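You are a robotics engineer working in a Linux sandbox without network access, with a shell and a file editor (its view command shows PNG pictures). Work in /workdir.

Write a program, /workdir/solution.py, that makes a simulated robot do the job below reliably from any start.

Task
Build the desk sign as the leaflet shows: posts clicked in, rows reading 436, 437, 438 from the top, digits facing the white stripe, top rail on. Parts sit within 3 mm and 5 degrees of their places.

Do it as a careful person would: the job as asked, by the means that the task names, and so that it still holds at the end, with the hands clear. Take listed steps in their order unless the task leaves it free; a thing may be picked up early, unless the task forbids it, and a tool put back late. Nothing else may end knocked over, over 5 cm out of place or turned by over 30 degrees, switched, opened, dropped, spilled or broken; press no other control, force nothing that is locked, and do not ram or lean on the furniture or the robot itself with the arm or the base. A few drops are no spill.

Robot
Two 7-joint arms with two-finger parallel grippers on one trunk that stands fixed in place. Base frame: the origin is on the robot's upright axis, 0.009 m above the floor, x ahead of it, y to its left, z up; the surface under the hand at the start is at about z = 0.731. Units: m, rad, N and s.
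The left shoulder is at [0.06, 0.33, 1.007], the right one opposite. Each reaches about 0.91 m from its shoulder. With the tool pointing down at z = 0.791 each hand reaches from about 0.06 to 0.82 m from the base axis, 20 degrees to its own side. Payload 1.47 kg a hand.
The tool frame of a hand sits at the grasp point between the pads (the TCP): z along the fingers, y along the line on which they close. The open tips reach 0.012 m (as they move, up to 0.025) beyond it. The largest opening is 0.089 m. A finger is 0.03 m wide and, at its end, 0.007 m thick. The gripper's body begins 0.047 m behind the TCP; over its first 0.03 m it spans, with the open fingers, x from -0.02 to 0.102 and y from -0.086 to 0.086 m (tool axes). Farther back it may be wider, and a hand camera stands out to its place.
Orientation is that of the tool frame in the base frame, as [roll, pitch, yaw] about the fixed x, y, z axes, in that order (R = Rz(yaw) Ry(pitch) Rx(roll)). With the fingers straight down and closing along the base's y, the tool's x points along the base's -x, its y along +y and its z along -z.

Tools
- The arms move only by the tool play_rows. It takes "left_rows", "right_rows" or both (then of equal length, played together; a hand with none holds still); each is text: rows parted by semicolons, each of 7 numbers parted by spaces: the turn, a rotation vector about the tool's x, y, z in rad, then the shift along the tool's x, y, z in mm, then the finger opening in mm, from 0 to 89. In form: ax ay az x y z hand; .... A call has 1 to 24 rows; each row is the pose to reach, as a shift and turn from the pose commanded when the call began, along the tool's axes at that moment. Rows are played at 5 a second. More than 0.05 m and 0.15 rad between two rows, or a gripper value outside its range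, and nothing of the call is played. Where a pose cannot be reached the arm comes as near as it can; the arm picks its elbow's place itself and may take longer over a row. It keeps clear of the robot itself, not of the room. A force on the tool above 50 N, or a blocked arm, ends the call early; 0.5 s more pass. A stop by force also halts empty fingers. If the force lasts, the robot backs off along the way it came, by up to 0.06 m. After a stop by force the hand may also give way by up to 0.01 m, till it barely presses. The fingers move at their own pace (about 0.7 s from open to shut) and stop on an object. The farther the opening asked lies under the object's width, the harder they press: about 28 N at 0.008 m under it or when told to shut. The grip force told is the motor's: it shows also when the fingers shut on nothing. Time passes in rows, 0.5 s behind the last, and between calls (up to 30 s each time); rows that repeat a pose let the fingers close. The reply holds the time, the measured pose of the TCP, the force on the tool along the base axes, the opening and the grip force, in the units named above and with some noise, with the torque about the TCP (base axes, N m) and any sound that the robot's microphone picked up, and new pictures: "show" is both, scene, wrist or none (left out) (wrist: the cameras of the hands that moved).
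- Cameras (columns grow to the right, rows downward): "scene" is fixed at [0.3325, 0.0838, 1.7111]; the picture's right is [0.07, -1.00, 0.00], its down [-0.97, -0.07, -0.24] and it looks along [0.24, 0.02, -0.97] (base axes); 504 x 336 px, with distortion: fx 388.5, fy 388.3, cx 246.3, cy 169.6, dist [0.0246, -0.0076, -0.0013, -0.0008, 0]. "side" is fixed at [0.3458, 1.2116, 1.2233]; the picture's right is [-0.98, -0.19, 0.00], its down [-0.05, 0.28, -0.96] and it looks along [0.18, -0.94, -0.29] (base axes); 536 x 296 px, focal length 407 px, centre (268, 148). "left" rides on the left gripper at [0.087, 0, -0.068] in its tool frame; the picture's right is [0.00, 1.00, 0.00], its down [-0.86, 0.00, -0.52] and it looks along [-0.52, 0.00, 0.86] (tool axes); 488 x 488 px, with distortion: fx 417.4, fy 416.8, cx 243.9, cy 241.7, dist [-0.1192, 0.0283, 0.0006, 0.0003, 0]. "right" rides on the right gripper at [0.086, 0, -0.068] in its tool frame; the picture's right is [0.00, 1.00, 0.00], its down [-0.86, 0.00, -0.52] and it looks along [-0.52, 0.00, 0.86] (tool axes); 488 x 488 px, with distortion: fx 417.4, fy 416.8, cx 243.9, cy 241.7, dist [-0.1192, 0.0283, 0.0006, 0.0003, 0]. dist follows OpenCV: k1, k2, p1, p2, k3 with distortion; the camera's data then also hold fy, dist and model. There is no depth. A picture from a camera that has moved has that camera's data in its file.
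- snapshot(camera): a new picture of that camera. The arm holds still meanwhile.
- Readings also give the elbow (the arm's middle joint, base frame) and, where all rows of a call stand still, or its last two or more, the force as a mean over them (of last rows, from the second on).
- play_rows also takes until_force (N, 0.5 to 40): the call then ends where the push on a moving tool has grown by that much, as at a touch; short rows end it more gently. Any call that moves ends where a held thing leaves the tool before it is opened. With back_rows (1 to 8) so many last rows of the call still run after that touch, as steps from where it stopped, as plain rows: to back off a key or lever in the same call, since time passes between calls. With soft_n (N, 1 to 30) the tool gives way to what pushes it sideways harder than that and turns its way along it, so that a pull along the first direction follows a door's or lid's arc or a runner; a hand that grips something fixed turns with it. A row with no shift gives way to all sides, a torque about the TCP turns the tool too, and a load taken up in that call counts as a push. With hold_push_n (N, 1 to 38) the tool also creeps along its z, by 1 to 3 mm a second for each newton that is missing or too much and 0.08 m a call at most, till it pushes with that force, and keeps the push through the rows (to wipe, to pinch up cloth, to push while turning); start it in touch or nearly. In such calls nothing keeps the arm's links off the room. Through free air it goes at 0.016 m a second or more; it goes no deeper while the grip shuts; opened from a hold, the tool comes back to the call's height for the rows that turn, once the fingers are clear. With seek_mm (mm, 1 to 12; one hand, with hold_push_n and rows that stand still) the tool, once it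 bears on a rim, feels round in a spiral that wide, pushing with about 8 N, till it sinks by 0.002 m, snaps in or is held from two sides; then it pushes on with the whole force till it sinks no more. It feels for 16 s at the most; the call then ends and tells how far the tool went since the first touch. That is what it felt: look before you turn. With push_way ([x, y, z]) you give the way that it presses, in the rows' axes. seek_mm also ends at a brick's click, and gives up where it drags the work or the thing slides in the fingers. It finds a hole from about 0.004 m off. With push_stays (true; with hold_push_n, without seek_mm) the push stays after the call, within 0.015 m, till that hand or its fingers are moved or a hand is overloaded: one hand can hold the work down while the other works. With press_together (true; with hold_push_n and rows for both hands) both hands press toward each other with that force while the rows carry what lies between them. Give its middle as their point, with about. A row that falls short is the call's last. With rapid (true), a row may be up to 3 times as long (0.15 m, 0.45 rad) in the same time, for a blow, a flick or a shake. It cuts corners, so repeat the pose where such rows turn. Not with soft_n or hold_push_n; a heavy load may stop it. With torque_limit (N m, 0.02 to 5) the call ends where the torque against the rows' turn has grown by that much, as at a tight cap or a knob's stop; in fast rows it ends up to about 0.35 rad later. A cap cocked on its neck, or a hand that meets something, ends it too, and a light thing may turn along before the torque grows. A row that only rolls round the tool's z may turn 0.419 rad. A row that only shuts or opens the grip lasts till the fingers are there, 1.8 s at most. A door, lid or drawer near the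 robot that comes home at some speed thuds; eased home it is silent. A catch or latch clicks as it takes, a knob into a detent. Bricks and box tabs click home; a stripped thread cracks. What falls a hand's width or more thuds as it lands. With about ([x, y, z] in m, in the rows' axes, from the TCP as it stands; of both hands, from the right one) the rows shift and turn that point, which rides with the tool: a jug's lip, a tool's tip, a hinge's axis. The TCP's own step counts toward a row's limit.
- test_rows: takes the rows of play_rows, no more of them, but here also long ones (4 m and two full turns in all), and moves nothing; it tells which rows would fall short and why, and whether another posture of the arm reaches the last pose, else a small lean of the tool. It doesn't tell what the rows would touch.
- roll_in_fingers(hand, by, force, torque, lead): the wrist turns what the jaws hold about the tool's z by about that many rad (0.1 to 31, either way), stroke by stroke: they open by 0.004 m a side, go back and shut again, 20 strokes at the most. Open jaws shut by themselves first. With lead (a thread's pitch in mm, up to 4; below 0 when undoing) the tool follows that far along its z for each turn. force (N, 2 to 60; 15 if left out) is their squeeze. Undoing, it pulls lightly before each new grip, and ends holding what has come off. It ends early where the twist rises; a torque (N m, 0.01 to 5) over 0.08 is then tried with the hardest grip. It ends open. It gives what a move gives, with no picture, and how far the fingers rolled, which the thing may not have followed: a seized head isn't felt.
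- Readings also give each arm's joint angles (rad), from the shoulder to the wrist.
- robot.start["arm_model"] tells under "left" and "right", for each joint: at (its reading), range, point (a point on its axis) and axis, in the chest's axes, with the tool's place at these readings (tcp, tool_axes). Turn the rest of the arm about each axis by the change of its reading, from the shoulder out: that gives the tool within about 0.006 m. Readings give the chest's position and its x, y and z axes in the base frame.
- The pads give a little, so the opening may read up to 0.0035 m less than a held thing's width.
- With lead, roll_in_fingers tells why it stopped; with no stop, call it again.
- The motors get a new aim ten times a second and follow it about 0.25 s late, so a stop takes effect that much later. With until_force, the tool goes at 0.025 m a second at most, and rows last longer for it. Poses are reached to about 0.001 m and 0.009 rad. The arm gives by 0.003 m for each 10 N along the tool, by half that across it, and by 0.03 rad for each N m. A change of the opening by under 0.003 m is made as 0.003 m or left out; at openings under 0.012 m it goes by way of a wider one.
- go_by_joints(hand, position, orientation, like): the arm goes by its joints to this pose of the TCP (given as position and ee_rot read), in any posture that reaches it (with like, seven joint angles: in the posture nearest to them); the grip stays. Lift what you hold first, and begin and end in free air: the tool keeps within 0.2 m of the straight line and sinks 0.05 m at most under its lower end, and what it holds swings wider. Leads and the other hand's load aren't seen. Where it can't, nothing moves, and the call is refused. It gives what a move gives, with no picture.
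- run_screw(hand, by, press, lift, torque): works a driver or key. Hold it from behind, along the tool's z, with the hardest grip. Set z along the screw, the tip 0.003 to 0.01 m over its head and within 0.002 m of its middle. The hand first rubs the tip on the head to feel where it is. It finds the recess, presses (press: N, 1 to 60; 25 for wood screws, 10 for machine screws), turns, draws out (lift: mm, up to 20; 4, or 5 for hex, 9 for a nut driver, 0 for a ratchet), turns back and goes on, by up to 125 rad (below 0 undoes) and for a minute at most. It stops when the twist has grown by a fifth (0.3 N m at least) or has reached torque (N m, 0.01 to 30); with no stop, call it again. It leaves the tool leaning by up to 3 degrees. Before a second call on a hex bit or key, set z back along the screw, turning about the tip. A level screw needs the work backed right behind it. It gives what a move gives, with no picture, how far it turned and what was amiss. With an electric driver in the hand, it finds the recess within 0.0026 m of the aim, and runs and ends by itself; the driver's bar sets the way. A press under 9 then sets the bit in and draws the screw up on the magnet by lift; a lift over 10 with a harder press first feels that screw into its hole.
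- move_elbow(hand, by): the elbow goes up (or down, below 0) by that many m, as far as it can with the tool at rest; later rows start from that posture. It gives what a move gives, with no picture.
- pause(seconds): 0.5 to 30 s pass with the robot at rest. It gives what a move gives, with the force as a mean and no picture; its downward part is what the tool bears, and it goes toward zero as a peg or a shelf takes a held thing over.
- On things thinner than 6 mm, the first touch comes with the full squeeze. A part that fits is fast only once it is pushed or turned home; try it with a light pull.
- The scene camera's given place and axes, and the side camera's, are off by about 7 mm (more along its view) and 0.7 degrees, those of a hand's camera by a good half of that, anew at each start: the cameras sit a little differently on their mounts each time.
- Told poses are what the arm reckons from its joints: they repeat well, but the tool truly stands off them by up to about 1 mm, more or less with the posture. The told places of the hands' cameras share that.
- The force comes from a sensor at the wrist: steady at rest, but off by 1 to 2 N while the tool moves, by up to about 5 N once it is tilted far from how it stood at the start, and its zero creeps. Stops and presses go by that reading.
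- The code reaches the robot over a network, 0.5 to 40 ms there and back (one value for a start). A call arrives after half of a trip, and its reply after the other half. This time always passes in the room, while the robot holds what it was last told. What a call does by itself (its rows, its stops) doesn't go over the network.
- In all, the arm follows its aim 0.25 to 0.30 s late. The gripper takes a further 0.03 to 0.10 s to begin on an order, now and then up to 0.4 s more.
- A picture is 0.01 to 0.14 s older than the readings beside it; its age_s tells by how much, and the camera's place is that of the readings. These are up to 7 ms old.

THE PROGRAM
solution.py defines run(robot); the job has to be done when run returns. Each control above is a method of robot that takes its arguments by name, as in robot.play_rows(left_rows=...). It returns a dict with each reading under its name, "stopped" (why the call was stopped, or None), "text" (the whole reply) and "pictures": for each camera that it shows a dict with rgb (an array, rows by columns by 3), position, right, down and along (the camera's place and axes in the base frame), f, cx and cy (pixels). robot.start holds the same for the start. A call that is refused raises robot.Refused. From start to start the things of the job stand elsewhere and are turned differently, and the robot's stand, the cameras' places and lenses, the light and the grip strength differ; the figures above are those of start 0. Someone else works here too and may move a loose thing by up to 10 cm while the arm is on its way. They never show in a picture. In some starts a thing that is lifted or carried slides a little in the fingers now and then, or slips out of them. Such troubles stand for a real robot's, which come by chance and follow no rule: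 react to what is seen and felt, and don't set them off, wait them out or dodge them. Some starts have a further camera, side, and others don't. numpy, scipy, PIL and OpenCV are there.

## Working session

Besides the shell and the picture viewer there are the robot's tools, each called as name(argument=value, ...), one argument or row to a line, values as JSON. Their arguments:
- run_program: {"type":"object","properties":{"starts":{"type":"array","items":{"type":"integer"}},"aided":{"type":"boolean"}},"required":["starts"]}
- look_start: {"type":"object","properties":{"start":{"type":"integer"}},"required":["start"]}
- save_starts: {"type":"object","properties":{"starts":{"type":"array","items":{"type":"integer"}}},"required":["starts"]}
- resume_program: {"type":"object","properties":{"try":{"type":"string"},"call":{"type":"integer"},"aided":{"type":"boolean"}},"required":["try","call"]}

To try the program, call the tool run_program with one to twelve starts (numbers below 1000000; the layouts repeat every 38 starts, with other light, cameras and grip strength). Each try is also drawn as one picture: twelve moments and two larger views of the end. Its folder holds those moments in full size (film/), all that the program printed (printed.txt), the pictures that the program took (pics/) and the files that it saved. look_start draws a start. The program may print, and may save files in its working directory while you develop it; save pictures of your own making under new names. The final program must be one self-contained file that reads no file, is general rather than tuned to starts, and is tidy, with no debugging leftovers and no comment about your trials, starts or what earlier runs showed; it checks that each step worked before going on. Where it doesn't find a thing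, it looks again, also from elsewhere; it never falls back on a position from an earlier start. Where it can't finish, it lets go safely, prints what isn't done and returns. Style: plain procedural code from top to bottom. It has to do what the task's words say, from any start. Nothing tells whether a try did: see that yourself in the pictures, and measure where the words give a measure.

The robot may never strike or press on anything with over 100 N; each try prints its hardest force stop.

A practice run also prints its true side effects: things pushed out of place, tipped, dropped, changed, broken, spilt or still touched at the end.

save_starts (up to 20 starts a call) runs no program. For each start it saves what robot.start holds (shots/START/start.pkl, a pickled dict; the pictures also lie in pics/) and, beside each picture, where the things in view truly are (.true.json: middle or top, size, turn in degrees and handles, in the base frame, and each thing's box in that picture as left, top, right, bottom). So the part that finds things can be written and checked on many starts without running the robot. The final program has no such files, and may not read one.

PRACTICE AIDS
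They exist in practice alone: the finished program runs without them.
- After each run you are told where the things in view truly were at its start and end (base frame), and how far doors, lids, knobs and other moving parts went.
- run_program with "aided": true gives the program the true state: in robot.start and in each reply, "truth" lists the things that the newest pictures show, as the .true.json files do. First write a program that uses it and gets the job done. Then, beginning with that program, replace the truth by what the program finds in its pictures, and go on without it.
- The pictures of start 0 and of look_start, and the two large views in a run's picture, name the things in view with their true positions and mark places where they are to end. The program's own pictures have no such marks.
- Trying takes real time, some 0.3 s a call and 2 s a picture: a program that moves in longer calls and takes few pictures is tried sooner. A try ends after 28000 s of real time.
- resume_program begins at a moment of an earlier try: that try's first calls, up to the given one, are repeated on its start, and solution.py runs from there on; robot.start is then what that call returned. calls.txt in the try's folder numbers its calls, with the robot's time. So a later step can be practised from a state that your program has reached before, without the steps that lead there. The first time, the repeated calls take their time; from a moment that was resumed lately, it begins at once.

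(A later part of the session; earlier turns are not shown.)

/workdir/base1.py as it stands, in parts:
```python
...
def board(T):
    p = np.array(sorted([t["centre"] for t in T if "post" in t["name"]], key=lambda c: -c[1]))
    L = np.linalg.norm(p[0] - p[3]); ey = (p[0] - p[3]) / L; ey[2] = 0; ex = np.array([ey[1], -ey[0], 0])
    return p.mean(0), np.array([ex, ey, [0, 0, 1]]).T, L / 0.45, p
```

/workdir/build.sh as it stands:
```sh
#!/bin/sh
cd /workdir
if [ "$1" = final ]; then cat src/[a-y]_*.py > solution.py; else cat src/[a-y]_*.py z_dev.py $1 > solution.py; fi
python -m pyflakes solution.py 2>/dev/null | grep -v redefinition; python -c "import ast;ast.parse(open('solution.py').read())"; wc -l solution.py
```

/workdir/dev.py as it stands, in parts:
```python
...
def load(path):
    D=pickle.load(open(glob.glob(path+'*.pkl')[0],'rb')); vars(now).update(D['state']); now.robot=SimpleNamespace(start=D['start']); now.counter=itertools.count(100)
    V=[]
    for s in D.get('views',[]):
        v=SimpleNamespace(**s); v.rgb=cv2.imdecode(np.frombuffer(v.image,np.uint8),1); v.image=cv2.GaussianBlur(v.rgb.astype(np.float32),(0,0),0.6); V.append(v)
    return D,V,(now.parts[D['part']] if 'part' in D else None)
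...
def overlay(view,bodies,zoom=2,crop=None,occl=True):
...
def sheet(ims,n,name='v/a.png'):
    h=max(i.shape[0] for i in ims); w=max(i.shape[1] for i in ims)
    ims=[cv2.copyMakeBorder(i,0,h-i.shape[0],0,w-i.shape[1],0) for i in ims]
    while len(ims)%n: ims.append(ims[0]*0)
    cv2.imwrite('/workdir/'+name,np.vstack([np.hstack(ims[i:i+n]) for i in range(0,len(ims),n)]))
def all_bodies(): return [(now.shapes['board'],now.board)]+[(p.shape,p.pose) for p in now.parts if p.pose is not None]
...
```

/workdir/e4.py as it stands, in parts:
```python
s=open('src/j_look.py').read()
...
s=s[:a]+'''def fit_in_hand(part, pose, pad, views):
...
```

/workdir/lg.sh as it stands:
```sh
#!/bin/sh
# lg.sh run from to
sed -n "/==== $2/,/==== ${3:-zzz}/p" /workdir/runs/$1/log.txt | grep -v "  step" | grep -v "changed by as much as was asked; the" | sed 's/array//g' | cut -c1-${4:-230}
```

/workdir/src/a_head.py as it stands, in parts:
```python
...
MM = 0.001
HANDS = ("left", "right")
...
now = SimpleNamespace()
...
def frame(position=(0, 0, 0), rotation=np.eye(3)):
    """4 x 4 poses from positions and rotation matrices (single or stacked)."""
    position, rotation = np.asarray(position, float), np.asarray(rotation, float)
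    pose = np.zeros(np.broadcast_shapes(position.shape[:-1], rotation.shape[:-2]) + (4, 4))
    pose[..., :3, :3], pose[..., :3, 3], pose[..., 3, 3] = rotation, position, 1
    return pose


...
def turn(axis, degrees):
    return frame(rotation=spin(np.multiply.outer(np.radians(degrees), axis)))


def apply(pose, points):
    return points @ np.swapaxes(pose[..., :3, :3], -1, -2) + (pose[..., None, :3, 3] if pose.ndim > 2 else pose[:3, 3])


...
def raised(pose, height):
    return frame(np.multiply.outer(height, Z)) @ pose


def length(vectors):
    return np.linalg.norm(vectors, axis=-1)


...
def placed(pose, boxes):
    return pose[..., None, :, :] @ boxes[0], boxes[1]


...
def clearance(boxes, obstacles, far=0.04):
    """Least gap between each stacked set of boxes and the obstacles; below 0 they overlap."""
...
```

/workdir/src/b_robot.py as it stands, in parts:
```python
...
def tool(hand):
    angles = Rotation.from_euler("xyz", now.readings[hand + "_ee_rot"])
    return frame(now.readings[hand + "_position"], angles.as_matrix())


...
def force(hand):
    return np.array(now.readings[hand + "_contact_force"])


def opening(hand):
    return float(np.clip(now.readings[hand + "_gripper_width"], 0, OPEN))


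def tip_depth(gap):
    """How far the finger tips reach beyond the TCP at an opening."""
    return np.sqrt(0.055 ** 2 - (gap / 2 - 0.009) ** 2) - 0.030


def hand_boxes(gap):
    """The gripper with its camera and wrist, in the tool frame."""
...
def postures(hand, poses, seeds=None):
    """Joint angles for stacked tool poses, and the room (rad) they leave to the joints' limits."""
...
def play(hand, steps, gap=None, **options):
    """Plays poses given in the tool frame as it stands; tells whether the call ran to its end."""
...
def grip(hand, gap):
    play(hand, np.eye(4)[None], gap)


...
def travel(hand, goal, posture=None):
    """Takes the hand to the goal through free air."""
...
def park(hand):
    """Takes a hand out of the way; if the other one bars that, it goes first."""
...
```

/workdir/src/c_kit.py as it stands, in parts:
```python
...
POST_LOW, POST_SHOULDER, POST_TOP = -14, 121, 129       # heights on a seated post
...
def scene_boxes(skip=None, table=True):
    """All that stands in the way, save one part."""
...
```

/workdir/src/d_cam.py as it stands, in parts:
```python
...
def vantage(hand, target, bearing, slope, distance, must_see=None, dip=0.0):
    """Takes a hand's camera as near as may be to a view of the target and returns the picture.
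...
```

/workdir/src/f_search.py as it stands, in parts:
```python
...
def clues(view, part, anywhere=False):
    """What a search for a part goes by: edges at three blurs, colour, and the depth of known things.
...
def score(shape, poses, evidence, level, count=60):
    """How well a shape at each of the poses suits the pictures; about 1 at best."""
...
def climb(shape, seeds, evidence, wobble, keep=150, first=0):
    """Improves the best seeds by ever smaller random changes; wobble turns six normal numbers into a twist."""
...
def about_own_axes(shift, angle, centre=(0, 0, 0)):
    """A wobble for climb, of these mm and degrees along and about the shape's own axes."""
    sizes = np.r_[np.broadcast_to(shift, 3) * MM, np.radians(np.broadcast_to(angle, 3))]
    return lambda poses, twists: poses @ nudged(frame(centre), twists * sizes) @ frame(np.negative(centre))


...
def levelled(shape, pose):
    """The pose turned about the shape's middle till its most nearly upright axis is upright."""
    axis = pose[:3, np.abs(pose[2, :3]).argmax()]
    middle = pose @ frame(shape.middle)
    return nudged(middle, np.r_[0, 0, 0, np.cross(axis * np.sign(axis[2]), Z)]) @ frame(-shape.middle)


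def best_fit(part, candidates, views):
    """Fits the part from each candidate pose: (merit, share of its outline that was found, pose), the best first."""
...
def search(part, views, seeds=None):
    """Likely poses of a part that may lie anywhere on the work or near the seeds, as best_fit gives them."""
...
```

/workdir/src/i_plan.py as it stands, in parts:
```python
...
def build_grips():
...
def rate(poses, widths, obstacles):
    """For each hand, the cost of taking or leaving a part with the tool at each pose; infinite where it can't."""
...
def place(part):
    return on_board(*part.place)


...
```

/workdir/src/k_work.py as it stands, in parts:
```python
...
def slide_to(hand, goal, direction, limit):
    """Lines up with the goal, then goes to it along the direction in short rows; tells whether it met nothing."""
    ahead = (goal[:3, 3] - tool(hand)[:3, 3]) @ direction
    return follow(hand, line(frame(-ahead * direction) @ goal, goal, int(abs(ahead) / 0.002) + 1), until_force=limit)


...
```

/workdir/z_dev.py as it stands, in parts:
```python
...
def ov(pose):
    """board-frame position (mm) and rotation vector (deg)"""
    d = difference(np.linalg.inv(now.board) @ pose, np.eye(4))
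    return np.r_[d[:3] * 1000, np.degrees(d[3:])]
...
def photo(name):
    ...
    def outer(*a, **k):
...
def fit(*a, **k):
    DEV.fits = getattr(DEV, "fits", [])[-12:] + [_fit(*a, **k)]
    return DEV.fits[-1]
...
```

```bash
cd /workdir && cat > t14.py <<'E'
import re,glob,numpy as np
for f in sorted(glob.glob('runs/01[5-7]_*/log.txt')):
    L=open(f).read().split('\n'); sc=None; out=[]
    for l in L:
        m=re.search(r'board \[(.*?)\] scale ([\d.]+)',l)
        if m: sc=float(m[2]); b=m[1]
        m=re.search(r'==== (.*)',l)
        if m: name=m[1]
        if '>press' in l: steps=[]
        m=re.search(r'step (\w+) \[(.*?)\] \[(.*?)\]',l)
        if m and 'steps' in dir(): steps.append((m[1],np.array(m[2].split(),float),np.array(m[3].split(),float)))
        m=re.search(r'<press clicked (\w+) felt ([-\d.]+)',l)
        if m and name.startswith('post') and steps:
            y=(75,25,-25,-75)[int(name[-1])-1]*sc
            p=np.median([s[1] for s in steps],0)[:2]-[0,y]
            out.append('%s%s l%2.0f d%4.0f f%4.1f F%2.0f/%2.0f%s'%(name[-1],steps[0][0][0],np.degrees(np.arcsin(min(1,np.hypot(*p)/24.3))),np.degrees(np.arctan2(p[1],-p[0])),float(m[2]),steps[-1][2][2],np.hypot(*steps[-1][2][:2]),'' if m[1]=='True' else '!'))
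    if out: print(f[5:-8],b.split()[:2],' | '.join(out))
E
python t14.py
```

```text
017_start0 ['660.', '99.2'] 2l l 2 d 166 f 0.7 F25/ 1 | 1l l 2 d 168 f 0.4 F28/ 2 | 3l l 2 d-161 f 0.3 F22/ 1 | 4l l 7 d  70 f 0.3 F29/ 4
017_start1 ['684.9', '74.5'] 2l l 8 d  72 f-0.4 F28/ 3 | 1l l 1 d 169 f-0.3 F22/ 3 | 3l l 7 d  65 f-0.1 F18/ 1 | 4l l15 d  62 f 0.0 F16/ 2
017_start10 ['627.4', '10.8'] 2l l 2 d-177 f-0.5 F17/ 1 | 1l l 2 d-177 f-0.6 F17/ 1 | 3r l 1 d 162 f-1.1 F22/ 3 | 4r l 2 d 176 f-1.0 F17/ 3
017_start11 ['710.6', '126.1'] 2l l 7 d  73 f 2.1 F18/ 1 | 1l l 1 d-175 f 2.1 F19/ 3 | 3l l15 d  66 f 2.4 F20/ 1 | 4l l14 d  64 f 2.3 F26/ 3
017_start13 ['703.1', '205.4'] 2l l 2 d-168 f 0.1 F26/ 3 | 1l l 2 d-178 f 0.1 F27/ 3 | 3l l 8 d 105 f 0.4 F22/ 2 | 4l l 7 d  65 f 0.6 F20/ 2
017_start2 ['739.5', '147.7'] 2l l16 d  64 f-0.0 F26/ 2 | 1l l16 d  66 f 0.1 F27/ 2 | 3l l23 d  64 f-4.4 F34/10 | 4l l22 d  64 f-3.3 F 2/ 2! | 4l l23 d  66 f-3.0 F 2/ 2! | 4l l21 d  65 f-3.6 F33/14
017_start4 ['705.7', '43.8'] 2l l16 d  63 f-0.1 F19/ 5 | 1l l16 d  66 f-0.3 F29/ 6 | 3l l22 d  64 f-3.0 F20/11 | 4r l15 d -64 f-0.7 F18/ 2
017_start5 ['720.6', '46.8'] 2l l15 d  63 f-0.5 F18/ 3
017_start6 ['621.7', '65.9'] 2l l 1 d-171 f-0.7 F16/ 2 | 1l l 1 d-143 f-0.6 F16/ 1 | 3l l 2 d-150 f-1.1 F25/ 2 | 4r l 7 d  42 f 0.2 F15/ 1
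017_start7 ['670.', '67.7'] 2l l 8 d 104 f-0.3 F19/ 1 | 1l l 2 d 168 f-0.7 F28/ 2 | 3l l 7 d  71 f-0.5 F25/ 7 | 4l l15 d -36 f-0.7 F16/ 4
017_start9 ['696.5', '166.7'] 2l l 1 d-166 f-0.8 F17/ 0 | 1l l 2 d 178 f-0.7 F17/ 1 | 3l l 8 d  68 f-0.9 F23/ 2 | 4l l 6 d  70 f-1.2 F23/ 1
```

```bash
cd /workdir && cat > t15.py <<'E'
exec(open('dev.py').read())
for d in sys.argv[1:]:
    D,V,part=load(d)
    top=POST_TOP*MM*now.scale*Z; start=apply(place(part),top); print(d,start)
    opts=np.array([(y,l,b) for y in range(0,360,30) for l in (0,6,10,14,18) for b in (range(-90,91,30) if l else [0])])
    st=frame(rotation=now.board[:3,:3])@turn(Z,-opts[:,2])@turn(Y,-opts[:,1])@turn(Z,opts[:,2]+opts[:,0])@turn(Y,180)@frame(-tip_depth(0)*Z)
    P=frame(start+0.003*Z)@st
    costs=rate(P,0.0,scene_boxes(part))
    for h in HANDS:
        a,room=postures(h,P); room2=postures(h,raised(P,0.025),a)[1]
        gaps=clearance(placed(P,hand_boxes(0)),scene_boxes(part))
        for l in (0,6,10,14,18):
            m=np.nonzero((opts[:,1]==l))[0]; k=m[np.argmax(np.where(gaps[m]>0.002,np.minimum(room,room2)[m],-2))]; j=m[costs[h][m].argmin()]
            print(h,l,'best room',opts[k],round(room[k],2),round(room2[k],2),a[k],'| cost',opts[j],round(costs[h][j],1))
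E
python t15.py runs/017_start2/d018 runs/017_start2/d014; python - <<'E'
import pickle,glob
D=pickle.load(open(glob.glob('/workdir/runs/017_start2/d001*')[0],'rb'))
for k,v in D['start']['arm_model']['left'].items(): print(k,v)
E
```

```text
runs/017_start2/d018 [0.75 0.07 0.91]
left 0 best room [0 0 0] -1.0 -1.0 [ 0.34  1.36 -0.18  0.5   0.2   1.91 -2.64] | cost [0 0 0] inf
left 6 best room [  0   6 -90] -1.0 -1.0 [ 0.33  1.61 -0.12  0.5   0.11  2.56 -2.53] | cost [  0   6 -90] inf
left 10 best room [30 10 30] 0.28 0.14 [ 0.52  0.95 -0.38  0.78  0.34  1.29 -2.26] | cost [  0  10 -90] inf
left 14 best room [30 14 30] 0.51 0.44 [ 0.56  0.83 -0.38  1.01  0.33  1.1  -2.29] | cost [30 14 30] 2.3
left 18 best room [30 18 30] 0.68 0.63 [ 0.59  0.75 -0.37  1.18  0.33  0.95 -2.31] | cost [30 18 30] 0.6
right 0 best room [0 0 0] -1.0 -1.0 [0.44 2.06 0.92 0.5  1.83 3.05 0.11] | cost [0 0 0] inf
right 6 best room [  0   6 -90] -1.0 -1.0 [ 0.49  2.06  0.44  0.5   0.98  3.11 -1.32] | cost [  0   6 -90] inf
right 10 best room [  0  10 -90] -1.0 -1.0 [ 0.44  1.87  0.21  0.5   0.23  2.8  -2.34] | cost [  0  10 -90] inf
right 14 best room [  0  14 -90] -1.0 -1.0 [ 0.42  1.51  0.05  0.5   0.24  2.18 -2.6 ] | cost [  0  14 -90] inf
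right 18 best room [  0  18 -90] -1.0 -1.0 [ 0.4   1.46  0.02  0.5   0.3   1.92 -2.68] | cost [  0  18 -90] inf
runs/017_start2/d014 [0.74 0.12 0.91]
left 0 best room [0 0 0] -1.0 -1.0 [ 0.32  1.22 -0.27  0.5   0.26  1.73 -2.76] | cost [0 0 0] inf
left 6 best room [60  6 30] 0.31 0.18 [ 0.46  0.92 -0.39  0.81  0.34  1.36 -1.81] | cost [  0   6 -90] inf
left 10 best room [60 10 30] 0.54 0.46 [ 0.51  0.81 -0.39  1.04  0.33  1.18 -1.83] | cost [60 10 30] 2.1
left 14 best room [60 14 30] 0.7 0.65 [ 0.53  0.72 -0.39  1.2   0.34  1.03 -1.86] | cost [60 14 30] 0.4
left 18 best room [60 18 30] 0.84 0.79 [ 0.55  0.66 -0.38  1.34  0.35  0.89 -1.88] | cost [210  18   0] 0.4
right 0 best room [0 0 0] -1.0 -1.0 [0.73 2.06 1.31 0.5  2.25 2.94 0.85] | cost [0 0 0] inf
right 6 best room [  0   6 -90] -1.0 -1.0 [0.59 2.06 1.03 0.5  1.8  3.06 0.13] | cost [  0   6 -90] inf
right 10 best room [  0  10 -90] -1.0 -1.0 [ 0.57  2.06  0.64  0.5   1.21  3.11 -0.88] | cost [  0  10 -90] inf
right 14 best room [  0  14 -90] -1.0 -1.0 [ 0.52  1.99  0.35  0.5   0.3   2.92 -2.12] | cost [  0  14 -90] inf
right 18 best room [  0  18 -90] -1.0 -1.0 [ 0.47  1.58  0.12  0.5   0.26  2.26 -2.49] | cost [  0  18 -90] inf
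at [0.53023, -0.42726, -0.19495, 2.12633, -0.08098, 1.43606, -2.77804]
range [[-3.05433, 3.05433], [-2.02458, 2.05949], [-3.05433, 3.05433], [-0.05236, 3.15905], [-3.05433, 3.05433], [-1.65806, 3.10669], [-3.05433, 3.05433]]
point [[0.06, 0.33, 0.0], [0.06, 0.33, 0.0], [-0.0448, 0.3914, 0.2667], [0.0008, 0.3765, 0.288], [0.33, 0.2581, 0.3185], [0.33, 0.2581, 0.3185], [0.401, 0.2311, 0.2214]]
axis [[0.0, 0.0, -1.0], [0.5057, 0.8627, 0.0], [0.3575, -0.2096, -0.9101], [0.3439, 0.9356, -0.0803], [-0.9263, 0.3521, 0.1346], [0.3553, 0.9348, -0.0002], [0.0002, 0.0001, 1.0]]
slides [False, False, False, False, False, False, False]
tcp [0.401, 0.231, 0.0716]
tool_axes [[-1.0, -0.0003, 0.0002], [-0.0003, 1.0, -0.0001], [-0.0002, -0.0001, -1.0]]
```

```bash
cd /workdir && grep -l hold_push *.py; grep -n -B3 -A6 hold_push e*.py | head -80; grep -h "hold_push" runs/*/calls.txt | head -5 | cut -c1-300; ls runs | head -30; sed -n 184,194p runs/017_start2/calls.txt | cut -c1-200; grep -h "snap" runs/*/log.txt | awk -F'[][]' '{print $4}' | awk '{print int($3)}' | sort -n | uniq -c | tr '\n' ' '
```

```text
base1.py
003_start0
004_start38
005_start0
006_start38
007_start38
008_start38
009_start38
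010_start0
010_start10
010_start12
010_start14
010_start15
010_start17
010_start18
010_start19
010_start20
010_start22
010_start33
010_start6
011_start12
011_start25
011_start8
012_start38
013_start38
014_start38
015_start0
015_start12
015_start17
015_start22
015_start38
184 431.0 s play_rows
185 431.0 s snapshot
186 431.1 s snapshot
187 435.0 s play_rows
188 438.1 s play_rows
189 440.7 s play_rows
190 441.4 s play_rows
191 444.8 s play_rows
192 445.6 s play_rows
193 446.3 s play_rows
194 447.0 s play_rows
      1 -9      13 0       1 12       4 13       1 15       6 16       3 17       1 18       5 19       1 20       4 21       2 22       6 23       5 24       7 25       7 26       8 27       4 28       1 29       1 30       1 31       1 33       1 34 
```

```bash
cd /workdir && grep -n -B8 -A10 hold_push base1.py | head -60; cat e5.py | head -50
```

```text
24-    if g is not None: S[h + "g"] = g
25-    d = R0.T @ (p - p0); w = Rot.from_matrix(R0.T @ R).as_rotvec()
26-    n = int(max(1, np.ceil(np.linalg.norm(d) / step), np.ceil(np.linalg.norm(w) / 0.14)))
27-    n = min(n, 24 - hold)
28-    rows = "; ".join(" ".join("%.4f" % v for v in [*(w * min(k, n) / n), *(d * 1000 * min(k, n) / n), S[h + "g"]]) for k in range(1, n + 1 + hold))
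29-    S["r"] = S["robot"].play_rows(**{h + "_rows": rows}, **kw)
30-    S[h] = (p, R)
31-    if not quiet or S["r"]["stopped"]: report(h)
32:    if S["r"]["stopped"] or np.linalg.norm(pose(h)[0] - p) > 0.004 or "hold_push_n" in kw: S[h] = pose(h)
33-    return S["r"]
34-def settle(h, n=2):
35-    tgt = S[h]
36-    for _ in range(n):
37-        S[h] = pose(h); move(h, *tgt)
38-def joints(h, p, R, like=None):
39-    kw = {} if like is None else {"like": list(like)}
40-    S["r"] = S["robot"].go_by_joints(hand=h, position=list(p), orientation=list(Rot.from_matrix(R).as_euler("xyz")), **kw)
41-    S[h] = (np.array(p, float), R); report(h, "J")
42-def snap(c, tag=""):
from ed import sub
sub('src/c_kit.py','''    board = make_shape([foot, stripe] + plates + racks + holders, edges)
''','''    walls = [(x, x + 7, *rest) for x0, x1, *rest in racks for x in (x0, x1 - 7)]
    board = make_shape([foot, stripe] + plates + walls + holders, edges)
''')
sub('src/f_search.py','''    results, before = [], part.pose
''','''    results, before = [], part.pose
    body = [boxes[:3] for boxes in part.shape.boxes]            # a post without its peg and tenon
''')
sub('src/f_search.py','placed(result.poses[0], part.shape.boxes), scene_boxes(part))[0]','placed(result.poses[0], body), scene_boxes(part))[0]')
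sub('src/b_robot.py','    return not reply["stopped"]\n','    return not reply["stopped"] and "out of reach" not in reply["text"]\n')
sub('src/b_robot.py','np.abs(joints(hand) - posture).max() > 0.5:','np.abs(joints(hand) - posture).max() > 0.25:')
sub('src/k_work.py','def best_release(part):','def best_release(part, reluctance=0.5):')
sub('src/k_work.py','costs + 0.5 * length(','costs + reluctance * length(')
sub('src/k_work.py','view, release = None, best_release(part)','view, release = None, best_release(part, 5)')
sub('src/k_work.py','''    """Pushes a part home from above with shut finger tips, till it clicks, is there, or takes the limit's force."""
''','''    """Pushes a part from above with shut finger tips till it clicks or takes the limit's force; tells how high it was left."""
''')
sub('src/k_work.py','''    play(hand, frame(back @ tool(hand)[:3, :3]))
''','''    height = tool(hand)[2, 3] - (frame(end) @ stance)[2, 3]
    play(hand, frame(back @ tool(hand)[:3, :3]))
    return height
''')
sub('src/k_work.py','''        press(part, 8 if part.kind == "tile" else 38)
''','''        felt = press(part, {"post": (38, 43), "tile": (8, 12), "rail": (15, 38)}[part.kind][part.pressed > 0])
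        part.pressed += 1
''')
sub('src/k_work.py','''            print("%s: %s" % (name, trouble))
            part.troubles += 1
''','''            print("%s: %s" % (name, trouble))
            part.troubles += 1
            stand_back()
''')
sub('src/k_work.py','def install(part, spot, name):','''def stand_back():
    """Parks both hands, so that the next go starts afresh; tells whether that worked."""
    parked = True
    for hand in HANDS:
        try:
            park(hand)
        except Trouble as trouble:
            print("standing back: %s" % trouble)
            parked = False
    return parked


def install(part, spot, name):''')
sub('src/k_work.py','part.place, part.troubles, now.clicked = spot, 0, False','part.place, part.troubles, part.pressed, now.clicked = spot, 0, 0, False')
sub('z_dev.py','"clicked %s" % now.clicked','"clicked %s felt %.1f" % (now.clicked, r * 1000)')
```

```bash
cd /workdir && cat > z_res0.py <<'E'

import glob
class Proxy:
    def __init__(self, robot, start): self.r, self.start = robot, start
    def __getattr__(self, k): return getattr(self.r, k)
def restore(robot, path):
    D = pickle.load(open(glob.glob("/workdir/" + path + "*.pkl")[0], "rb")); vars(now).update(D["state"])
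    now.robot, now.counter = Proxy(robot, D["start"]), itertools.count(100)
    now.readings = robot.pause(seconds=0.5); build_grips()
    return now.parts[D["part"]] if "part" in D else None
E
cat z_res0.py > z_res.py; cat >> z_res.py <<'E'
def run(robot):
    part = restore(robot, "runs/017_start2/d018"); part.pose = raised(place(part), 0.0015)
    hand = "left"; top = POST_TOP * MM * now.scale * Z
    start = apply(part.pose, top)
    yaws, leans = np.array(list(itertools.product(range(0, 360, 15), (22, -22)))).T
    stances = frame(rotation=now.board[:3, :3]) @ turn(Z, yaws) @ turn(X, leans) @ turn(Y, 180) @ frame(-tip_depth(0.003) * Z)
    costs = rate(frame(start + 0.003 * Z) @ stances, 0.0, scene_boxes(part))[hand]
    k = costs.argmin(); stance = stances[k]; print(yaws[k], leans[k], costs[k])
    park("right")
    now.gap[hand] = 0.003
    travel(hand, frame(start + 0.02 * Z) @ stance); grip(hand, 0.003)
    def pic(tag):
        v = photo("right"); cv2.imwrite(tag + ".png", v.image[::-1, ::-1, ::-1])
    vantage("right", start, -60, 68, 0.15)
    def rep(tag): print(tag, now.readings["t"], ov(tool(hand) @ frame(tip_depth(0.003) * Z))[:3], force(hand), opening(hand), now.clicked, now.readings["stopped"])
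    rep("over"); pic("a")
    slide_to(hand, frame(start - 0.005 * Z) @ stance, -Z, 3); rep("touch")
    for n in (10, 20, 30, 38, 38):
        play(hand, np.tile(np.eye(4), (10, 1, 1)), hold_push_n=n, push_way=(-Z @ tool(hand)[:3, :3]).tolist()); rep(n); pic("b%d" % n)
        print([l[:200] for l in now.readings["text"].split("\n") if not l.startswith(("left_", "right_", "chest", "t:", "truth", "picture")) and l.strip()])
    play(hand, frame(np.outer((0.01, 0.02), Z) @ tool(hand)[:3, :3])); rep("up"); pic("c")
    print(ov(fit([photo("right"), photo("left")]).board))
E
./build.sh z_res.py
```

```text
1806 solution.py
```

resume_program(
  try="017_start2",
  call=186,
  aided=true,
)

```text
start 2: the program crashed; ended at 449 s after 6 calls; force stops 0; side effects: none; picture: runs/018_start2/film.png
truly, at the start (base frame, m): number four tile middle [0.581, 0.344, 0.776], turned -84.0 degrees; number three tile middle [0.651, 0.414, 0.776], turned -84.0 degrees; number eight tile middle [0.628, -0.079, 0.776], turned -84.0 degrees; number four tile middle [0.665, 0.291, 0.776], turned -84.0 degrees; number three tile middle [0.621, -0.018, 0.776], turned -84.0 degrees; number seven tile middle [0.705, -0.071, 0.776], turned -84.0 degrees; number four tile middle [0.712, -0.132, 0.776], turned -84.0 degrees; number three tile middle [0.588, 0.283, 0.776], turned -84.0 degrees; number six tile middle [0.658, 0.353, 0.776], turned -84.0 degrees; sign top rail middle [0.603, 0.179, 0.763], turned -170.0 degrees; grooved post middle [0.732, 0.388, 0.832], turned -84.0 degrees; grooved post middle [0.739, 0.324, 0.832], turned -84.0 degrees; grooved post middle [0.779, -0.025, 0.832], turned -84.0 degrees; grooved post middle [0.786, -0.089,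 0.832], turned -84.0 degrees; number two tile middle [0.574, 0.405, 0.776], turned -84.0 degrees; propagator deck middle [0.653, -0.594, 0.756], turned -84.0 degrees
truly, at the end (base frame, m): number four tile middle [0.581, 0.344, 0.776], turned -84.0 degrees; number three tile middle [0.651, 0.414, 0.776], turned -84.0 degrees; number eight tile middle [0.628, -0.079, 0.776], turned -84.0 degrees; number four tile middle [0.665, 0.291, 0.776], turned -84.0 degrees; number three tile middle [0.621, -0.018, 0.776], turned -84.0 degrees; number seven tile middle [0.705, -0.071, 0.776], turned -84.0 degrees; number four tile middle [0.712, -0.132, 0.776], turned -84.0 degrees; number three tile middle [0.588, 0.283, 0.776], turned -84.0 degrees; number six tile middle [0.658, 0.353, 0.776], turned -84.0 degrees; sign top rail middle [0.603, 0.179, 0.763], turned -170.0 degrees; grooved post middle [0.731, 0.227, 0.839], turned -84.0 degrees; grooved post middle [0.737, 0.174, 0.839], turned -84.0 degrees; grooved post middle [0.743, 0.121, 0.839], turned -84.0 degrees; grooved post middle [0.749, 0.068, 0.84], turned -84.0 degrees; number five tile middle [0.699, -0.009, 0.776], turned -84.0 degrees; sign foot middle [0.74, 0.147, 0.766], turned -84.0 degrees
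90 -22 0.46839598810729
Traceback (most recent call last):
  File "solution.py", line 1798, in run
    vantage("right", start, -60, 68, 0.15)
    ~~~~~~~^^^^^^^^^^^^^^^^^^^^^^^^^^^^^^^
  File "solution.py", line 556, in vantage
    raise Trouble("no place for the %s camera" % hand)
<run_path>.Trouble: no place for the right camera
```

```bash
cd /workdir && sed -i 's/vantage("right", start, -60, 68, 0.15)/vantage("right", start, -35, 68, 0.2)/' z_res.py && ./build.sh z_res.py
```

```text
1806 solution.py
```

resume_program(
  try="017_start2",
  call=186,
  aided=true,
)

```text
start 2: the program ran to its end; ended at 477 s after 25 calls; force stops 0; side effects: none; picture: runs/019_start2/film.png
truly, at the start (base frame, m): number four tile middle [0.581, 0.344, 0.776], turned -84.0 degrees; number three tile middle [0.651, 0.414, 0.776], turned -84.0 degrees; number eight tile middle [0.628, -0.079, 0.776], turned -84.0 degrees; number four tile middle [0.665, 0.291, 0.776], turned -84.0 degrees; number three tile middle [0.621, -0.018, 0.776], turned -84.0 degrees; number seven tile middle [0.705, -0.071, 0.776], turned -84.0 degrees; number four tile middle [0.712, -0.132, 0.776], turned -84.0 degrees; number three tile middle [0.588, 0.283, 0.776], turned -84.0 degrees; number six tile middle [0.658, 0.353, 0.776], turned -84.0 degrees; sign top rail middle [0.603, 0.179, 0.763], turned -170.0 degrees; grooved post middle [0.732, 0.388, 0.832], turned -84.0 degrees; grooved post middle [0.739, 0.324, 0.832], turned -84.0 degrees; grooved post middle [0.779, -0.025, 0.832], turned -84.0 degrees; grooved post middle [0.786, -0.089, 0.832], turned -84.0 degrees; number two tile middle [0.574, 0.405, 0.776], turned -84.0 degrees; propagator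 deck middle [0.653, -0.594, 0.756], turned -84.0 degrees
truly, at the end (base frame, m): number four tile middle [0.581, 0.344, 0.776], turned -84.0 degrees; number three tile middle [0.651, 0.414, 0.776], turned -84.0 degrees; number eight tile middle [0.628, -0.079, 0.776], turned -84.0 degrees; number four tile middle [0.665, 0.291, 0.776], turned -84.0 degrees; number three tile middle [0.622, -0.018, 0.776], turned -84.0 degrees; number seven tile middle [0.706, -0.071, 0.776], turned -84.0 degrees; number four tile middle [0.712, -0.132, 0.776], turned -84.0 degrees; number three tile middle [0.588, 0.282, 0.776], turned -84.0 degrees; number six tile middle [0.658, 0.352, 0.776], turned -84.0 degrees; sign top rail middle [0.603, 0.179, 0.763], turned -170.0 degrees; grooved post middle [0.731, 0.226, 0.839], turned -84.0 degrees; grooved post middle [0.737, 0.173, 0.839], turned -84.0 degrees; grooved post middle [0.743, 0.121, 0.839], turned -83.0 degrees; grooved post middle [0.749, 0.068, 0.839], turned -83.0 degrees; number five tile middle [0.699, -0.009, 0.776], turned -84.0 degrees; sign foot middle [0.74, 0.147, 0.766], turned -83.0 degrees
90 -22 0.46839598810729
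over 459.1 [ -0.2 -80.2 158.6] [-0.6  0.1 -0.2] 0.0037 False None
[ WARN:0@21.165] global loadsave.cpp:1063 imwrite_ Unsupported depth image for selected encoder is fallbacked to CV_8U.
touch 462.6 [  0.3 -80.1 137.8] [-0.8  0.1  0.5] 0.0037 False stopped in row 13 (left hand): the force on the tool changed by as much as was asked; the commanded pose now lies on the row's line, as far along as the tool got
10 465.2 [  1.7 -81.  136.8] [-0.5  0.5  9.7] 0.0041 False None
["left joints allow a turn about the tool's z of: [2.443, -4.363]"]
20 467.7 [  3.6 -82.9 136.2] [ 0.  -0.1 19.4] 0.0048 False None
["left joints allow a turn about the tool's z of: [2.443, -4.363]"]
30 470.3 [  2.5 -82.3 137. ] [-9.3  3.7 31.1] 0.0 True None
["left joints allow a turn about the tool's z of: [2.443, -4.363]", 'heard: snap']
38 473.4 [  4.3 -82.9 137.8] [-4.1  0.2  2.8] 0.0 True stopped in row 10 (left hand): the arm was blocked; the commanded pose is now the measured one
["left joints allow a turn about the tool's z of: [2.443, -4.363]", 'stops so far: 1', 'stopped in row 10 (left hand): the arm was blocked; the commanded pose is now the measured one']
38 476.4 [ 11.9 -83.5 138.7] [-3.7  0.3  2.5] 0.0 True stopped in row 10 (left hand): the arm was blocked; the commanded pose is now the measured one
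["left joints allow a turn about the tool's z of: [2.443, -4.363]", 'stops so far: 2', 'stopped in row 10 (left hand): the arm was blocked; the commanded pose is now the measured one']
up 477.3 [ 13.4 -83.2 158.3] [-0.8  0.2  0. ] 0.0041 True stopped in row 2 (left hand): the held thing left the tool; the commanded pose is now the measured one
[ 0.1 -0.1 -0.   0.   0.   0.2]
```

```bash
cd /workdir && python - <<'E'
import cv2,numpy as np
ims=[cv2.resize(cv2.imread('runs/019_start2/%s.png'%n)[124:364,124:364],None,fx=2,fy=2,interpolation=cv2.INTER_CUBIC) for n in ('a','b10','b20','b30','b38','c')]
cv2.imwrite('v/a.png',np.vstack([np.hstack(ims[:3]),np.hstack(ims[3:])]))
E
```

```text
(no output)
```

View /workdir/v/a.png

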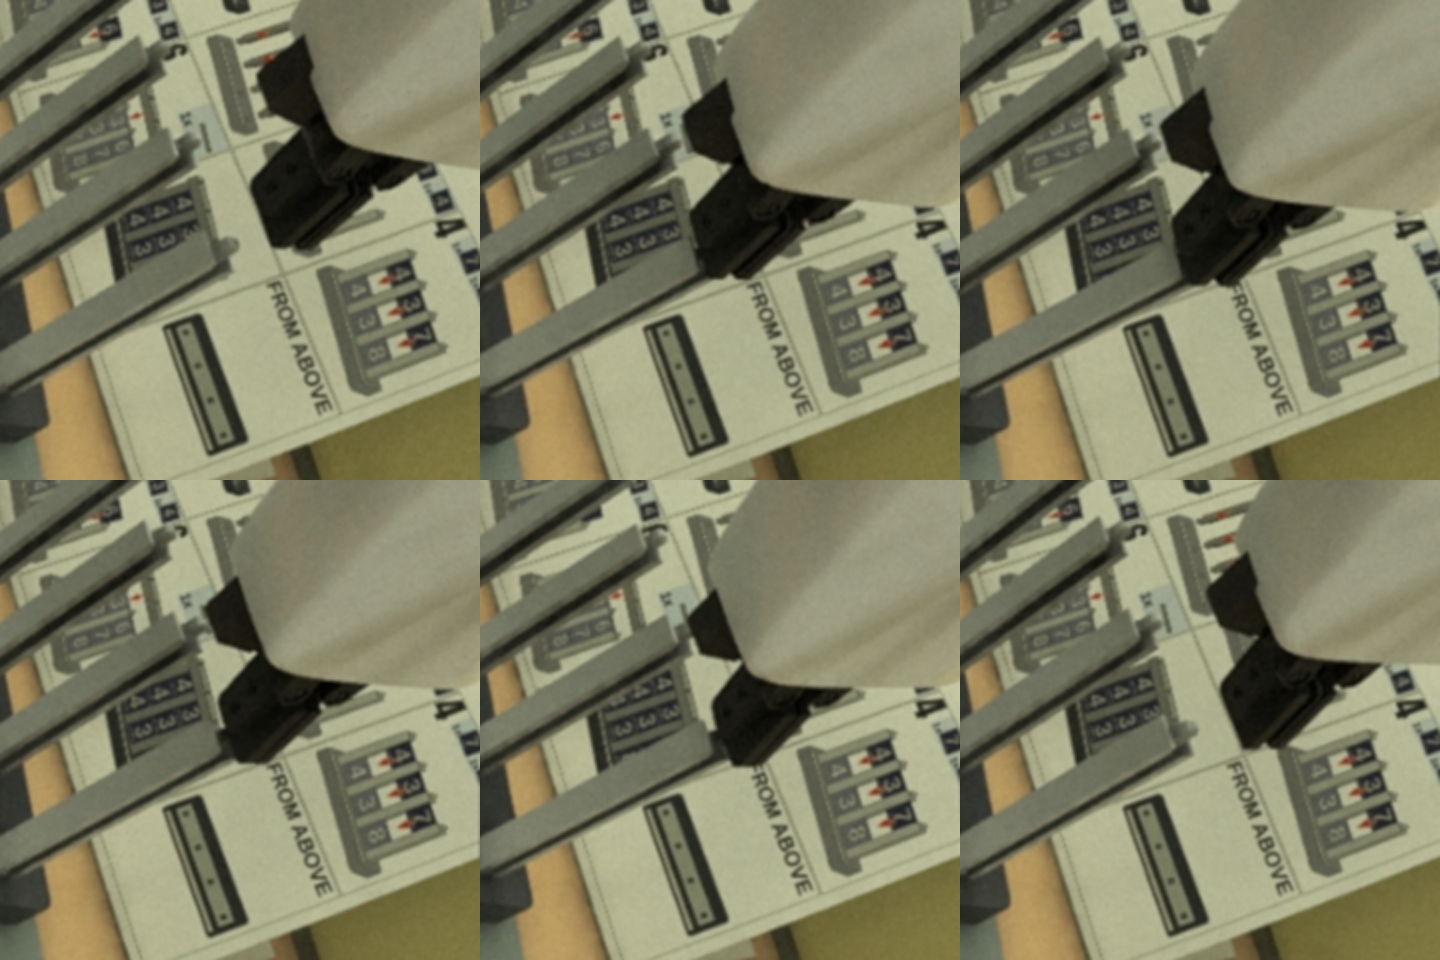

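```bash
cd /workdir && cat > t16.py <<'E'
import pickle,glob,numpy as np
for r in sorted(glob.glob('runs/01[0-7]_*')):
    last={}; out=[]
    for f in sorted(glob.glob(r+'/d*.pkl')):
        try: D=pickle.load(open(f,'rb'))
        except Exception as e: continue
        held=D['state'].get('held')
        for t in D.get('truth',{}).values():
            n=t['name']
            if 'tile' in n or 'post' in n: continue
            c=np.array(t['centre'])
            if n in last and np.linalg.norm(c-last[n])>0.004 and not (held is not None and held.kind=='rail') and c[2]<0.8 and last[n][2]<0.8: out.append((f[-16:-4][-12:],round(D['state']['readings']['t']),n,((c-last[n])*1000).round().tolist()))
            last[n]=c
    if out: print(r,out[:4])
E
python t16.py; grep -l "not where it was" runs/*/log.txt; ./lg.sh 017_start11 "the top rail" zzz 200 | head -20
```

```text
runs/017_start0 [('/d054_search', 1027, 'sign top rail', [40.0, 35.0, 0.0])]
runs/017_start2 [('t2/d021_seen', 526, 'sign foot', [-6.0, -3.0, 0.0])]
runs/017_start5 [('/d014_search', 392, 'green cutting', [-128.0, 5.0, 0.0]), ('/d019_search', 519, 'green cutting', [128.0, -5.0, 0.0]), ('/d020_search', 562, 'green cutting', [-128.0, 5.0, 0.0])]
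runs/017_start11/log.txt
runs/017_start3/log.txt
 865.4 c420  >install ==== the top rail
 865.4 c420    <rank_grasps [(3.7, 'left', ([ 0., -7., 27.]), [0.0, 0.26, -0.97], [0.0, 0.97, 0.26])] cpu 1.7
 875.7 c424    !bring it is not where it was
 880.3 c426   >find rail
 886.7 c430    >search d052
 886.7 c430    <search [(51, 0.63, ([-172.,  216.,  -16., -177.,   -5.,  -23.])), (41, 0.6, ([-172.,  213.,  -18.,   -3.,  -13.,    4.])), (39, 0.58, ([-173.,  215.,  -16., -174.,   -7.,  -27.]))] cpu
 905.7 c435    >search d053
 905.7 c435    <search [(71, 0.74, ([-172.,  214.,  -21.,   19.,    1., -176.])), (70, 0.74, ([-172.,  214.,  -21.,   18.,    1., -176.])), (17, 0.44, ([-174.,  217.,  -14., -105.,   -3., -143.]))] cp
 905.7 c435   <find [-172.   214.2  -21.2   18.8    0.9 -175.6] known False est-true [0.9 0.4 1.4] tilt 0 cpu 8.0
 905.7 c435    <rank_grasps [(3.6, 'left', ([ 0.,  7., 27.]), [0.0, -0.26, -0.97], [0.0, -0.97, 0.26])] cpu 1.7
 912.8 c438    >close_in left look [88.] [-171.8  213.9  -22.3   19.2    0.7 -175.8] est-true [1.1 0.2 0.3] tilt 0
 917.6 c440     <slide_to True left [ 0.1  0.6  0.4 -0.5  2.2  3.4] F [ 0.2 -0.4 -0.5] cpu 0.0
 918.6 c441    <close_in width 22.4 of 20.8 cpu 0.0
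 937.1 c449    <measure d054 moved [-0.4 -0.   0.8  1.2 -0.4 -0.5] at [ -0.7  -1.1 156.9   0.4  -1.4   0.7] fits [(80, 0.67, 0.81), (82, 0.67, 0.81), (36, 0.49, 0.81), (51, 0.55, 0.81), (41, 0.51, 0.8
 940.9 c452    <measure d055 moved [ 0.2 -0.6 -0.1  2.4  0.3  0.4] at [  0.5   0.2 133.3  -0.2  -2.    0. ] fits [(99, 0.74, 0.78), (114, 0.8, 0.78), (73, 0.64, 0.78), (86, 0.69, 0.78), (84, 0.68, 0.7
 943.8 c455    <measure d056 moved [ 0.2 -0.1 -0.2  2.2 -0.1  0.7] at [  0.3   0.1 134.8  -0.1  -2.4   0.1] fits [(135, 0.88, 0.78), (147, 0.94, 0.78), (99, 0.74, 0.78), (116, 0.81, 0.78), (114, 0.8, 
 943.8 c455    !bring it sits otherwise in the fingers than was planned
 958.8 c459    >hand_over 
 958.8 c459     <rank_grasps [(6.8, 'right', ([  0., -44., -11.]), [0.0, 0.87, 0.5], [0.0, -0.5, 0.87])] cpu 1.8
 978.6 c464     <measure d057 moved [-0.2 -0.3  0.3  0.1 -0.4  0. ] at [-110.5   31.   169.9  -21.2    2.    -7. ] fits [(63, 0.94, 0.8), (33, 0.67, 0.79), (29, 0.61, 0.8), (42, 0.74, 0.79), (41, 0.74
```

```bash
cd /workdir && grep -m2 -A8 ">find rail" runs/017_start11/log.txt | grep "search\|find" | head -6| cut -c1-250; grep "<survey" runs/017_start11/log.txt | cut -c1-400; grep "<calibrate" runs/017_start11/log.txt;  python - <<'E'
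exec(open('dev.py').read())
ims=[]
for n in ('003','053'):
    D,V,part=load('runs/017_start11/d'+n)
    print([ (t['name'],t['centre'],t.get('size'),t.get('turn'),t['tilt']) for t in D['truth'].values() if 'rail' in t['name'] or 'foot' in t['name']], now.board[:3,3], now.scale)
    r=search(part,V,D['seeds']); print([(round(m),round(s,2),ov(p)) for m,s,p in r[:2]])
    ims+=[overlay(v,all_bodies()+[(part.shape,r[0][2])],2,(70,70,420,420)) for v in V]
sheet(ims,2)
E
```

```text
 115.5 c39  >find rail
 115.5 c39   >search d002
 115.5 c39   <search [(37, 0.98, array([-173.,  214.,  -24.,  179.,    5.,    5.])), (35, 0.98, array([-173.,  214.,  -24.,    6.,   -1., -177.])), (32, 0.89, array([-174.,  214.,  -24.,    3.,   -1., -177.]))] cpu 5.8
 136.2 c44   >search d003
 136.2 c44   <search [(80, 0.83, array([-172.,  214.,  -22.,   18.,    1., -176.])), (79, 0.81, array([-171.,  214.,  -22.,   19.,    1., -176.])), (71, 0.76, array([-172.,  214.,  -21., -178.,   -5.,  -20.]))] cpu 1.7
 136.2 c44  <find [-171.5  214.   -21.9   18.3    0.8 -175.8] known False est-true [1.  0.6 0.9] tilt 0 cpu 8.6
 115.5 c39  <survey d001 board [710.6 126.1 773.9] scale 0.947 mounts [array([ 5.6,  4.5, -4.8, -4. ,  5. , -7.9]), array([ 3.6,  2.6,  5.1,  0.9, -3.9, -1.1])] digits ['2', '4', '3', '3', '8', '3', '6', '4', '5', '7', '4'] leaflet [array([110. ,  75.6, -29.4,  -0.6,  30. ,   2.2])] cpu 18.3
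  20.3 c9   <calibrate [86. 84.] cpu 0.1
 115.5 c39   <calibrate [86. 85. 92. 95. 98. 90. 92. 95.] cpu 0.2
 115.5 c39   <calibrate [86. 85. 93. 95. 98. 90. 92. 96. 92. 85. 92. 86.] cpu 0.3
[('sign top rail', [0.514, 0.318, 0.751], [0.163, 0.021, 0.015], None, 0)] [0.71 0.13 0.77] 0.9473900870937702
[(80, np.float64(0.83), array([-171.5 ,  214.01,  -21.91,   18.29,    0.76, -175.76])), (79, np.float64(0.81), array([-171.47,  214.03,  -21.83,   18.93,    0.84, -175.69]))]
[('sign top rail', [0.514, 0.318, 0.751], [0.163, 0.021, 0.015], None, 0)] [0.71 0.13 0.77] 0.9473900870937702
[(71, np.float64(0.74), array([-172.03,  214.23,  -21.21,   18.8 ,    0.86, -175.65])), (70, np.float64(0.74), array([-172.08,  214.24,  -21.2 ,   18.35,    0.81, -175.7 ]))]
```

View /workdir/v/a.png

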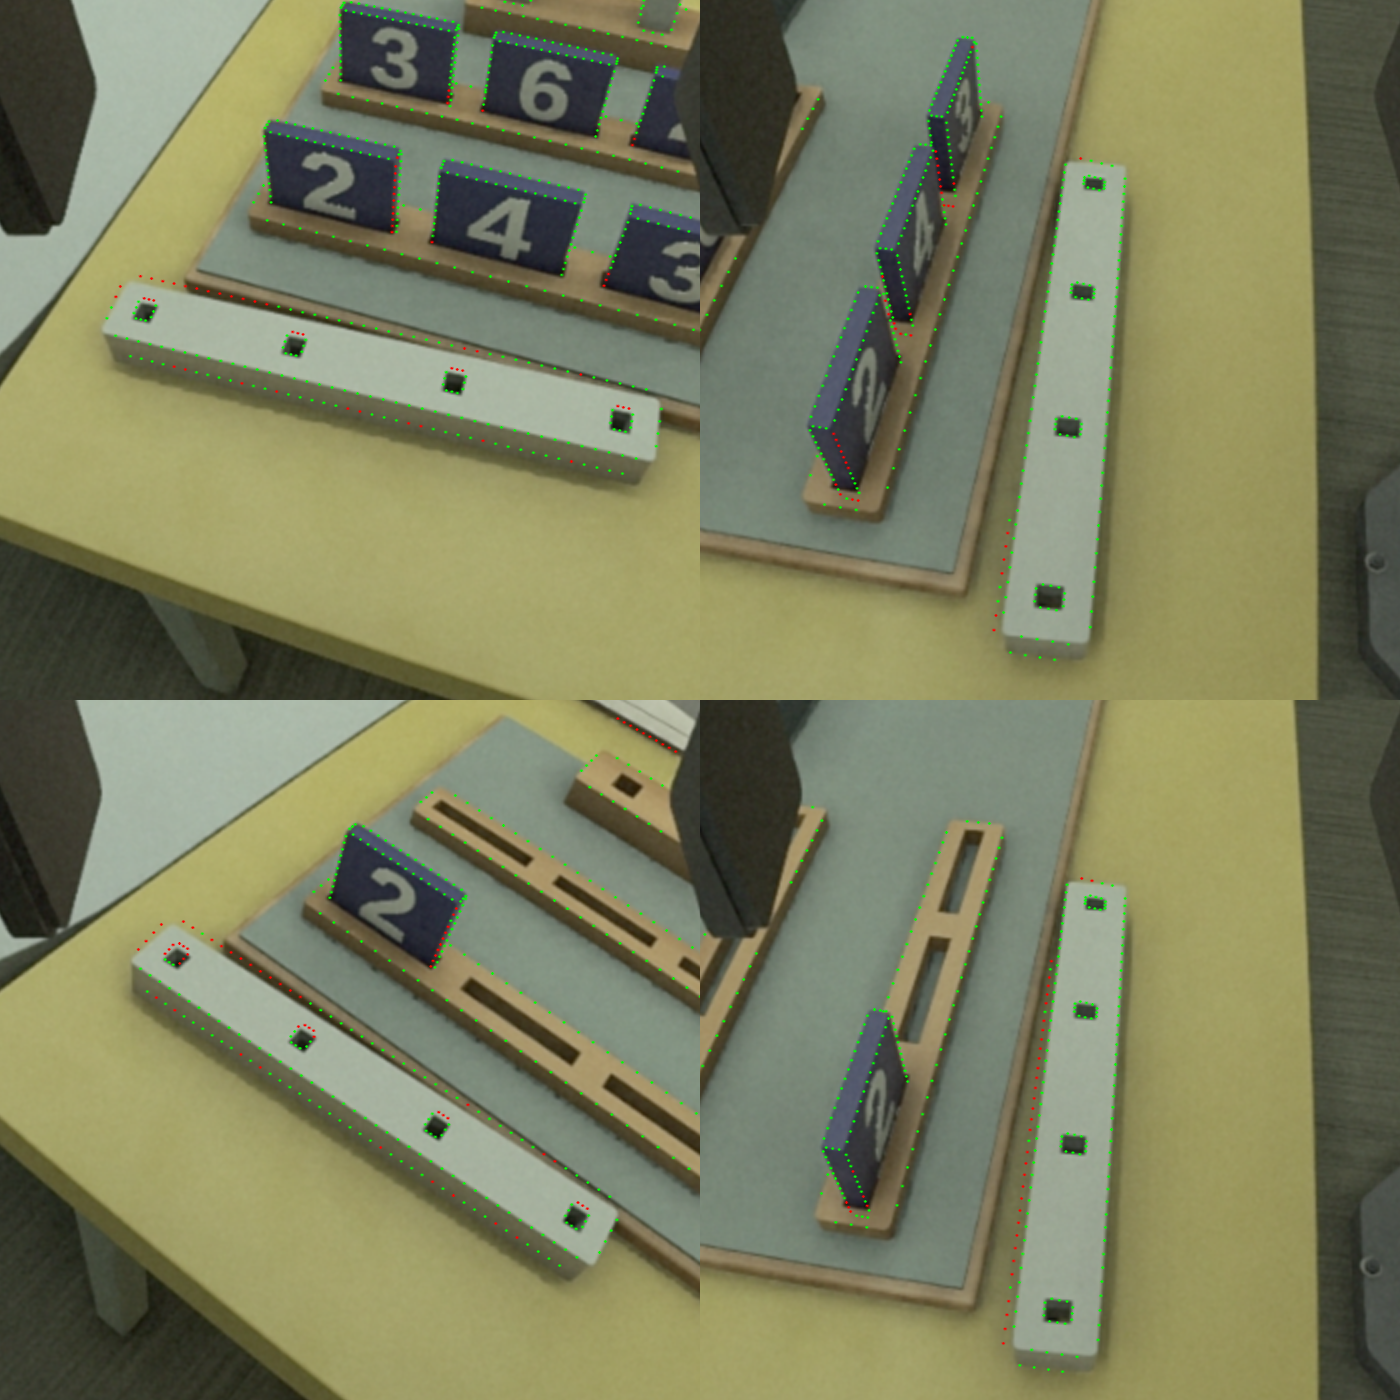

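```bash
cd /workdir && python - <<'E'
exec(open('dev.py').read())
ims=[]
D,V,part=load('runs/017_start11/d002'); r0=search(part,V)[0][2]
D,V,part=load('runs/017_start11/d003')
r=search(part,V,D['seeds']); print(*[(round(m),round(s,2),ov(p)) for m,s,p in r],sep='\n')
r=best_fit(part,[r0,levelled(part.shape,r0)],V);print(*[(round(m),round(s,2),ov(p),clearance(placed(p,part.shape.boxes),scene_boxes(part))*1000) for m,s,p in r],sep='\n')
ev=[clues(v,part,True) for v in V]
P,val=climb(part.shape,D['seeds'],ev,about_own_axes(*part.shape.wobble),240); print(val[:3],[ov(p) for p in P[:3]], [score(part.shape,r[0][2][None],ev,l,200) for l in range(3)], [score(part.shape,P[:1],ev,l,200) for l in range(3)])
ims+=[overlay(v,all_bodies()+[(part.shape,r[0][2])],2,(70,70,420,420)) for v in V]
for e in ev:
    L=e.layers[2][70:420,70:420][::-1,::-1]; ims.append(cv2.resize(np.dstack([(L[...,2]+1)*100,length(L[...,:2])*255,length(L[...,:2])*255]).clip(0,255).astype(np.uint8),None,fx=2,fy=2))
sheet(ims,2)
E
```

```text
(80, np.float64(0.83), array([-171.5 ,  214.01,  -21.91,   18.29,    0.76, -175.76]))
(79, np.float64(0.81), array([-171.47,  214.03,  -21.83,   18.93,    0.84, -175.69]))
(71, np.float64(0.76), array([-171.75,  214.25,  -21.09, -178.16,   -5.15,  -20.04]))
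(35, np.float64(0.54), array([-174.93,  215.45,  -15.24, -177.78,   -5.14,  -22.28]))
(16, np.float64(0.44), array([-173.2 ,  212.82,  -13.67,  144.28,    4.1 , -104.32]))
(11, np.float64(0.43), array([-170.44,  212.42,  -15.44,  133.12,    3.81, -117.87]))
(95, np.float64(0.93), array([-173.43,  213.61,  -23.19,  179.82,    5.11,   -1.37]), array([-0.82]))
(95, np.float64(0.93), array([-173.43,  213.61,  -23.19,  179.82,    5.11,   -1.35]), array([-0.82]))
[0.5  0.49 0.49] [array([-172.59,  209.55,  -16.27,  147.27,    3.98,  -99.31]), array([-172.99,  214.56,  -16.2 ,  -98.14,   -3.86, -148.05]), array([-173.12,  217.62,  -16.43, -100.76,   -4.5 , -146.7 ])] [array([0.59]), array([0.53]), array([0.46])] [array([0.62]), array([0.59]), array([0.5])]
```

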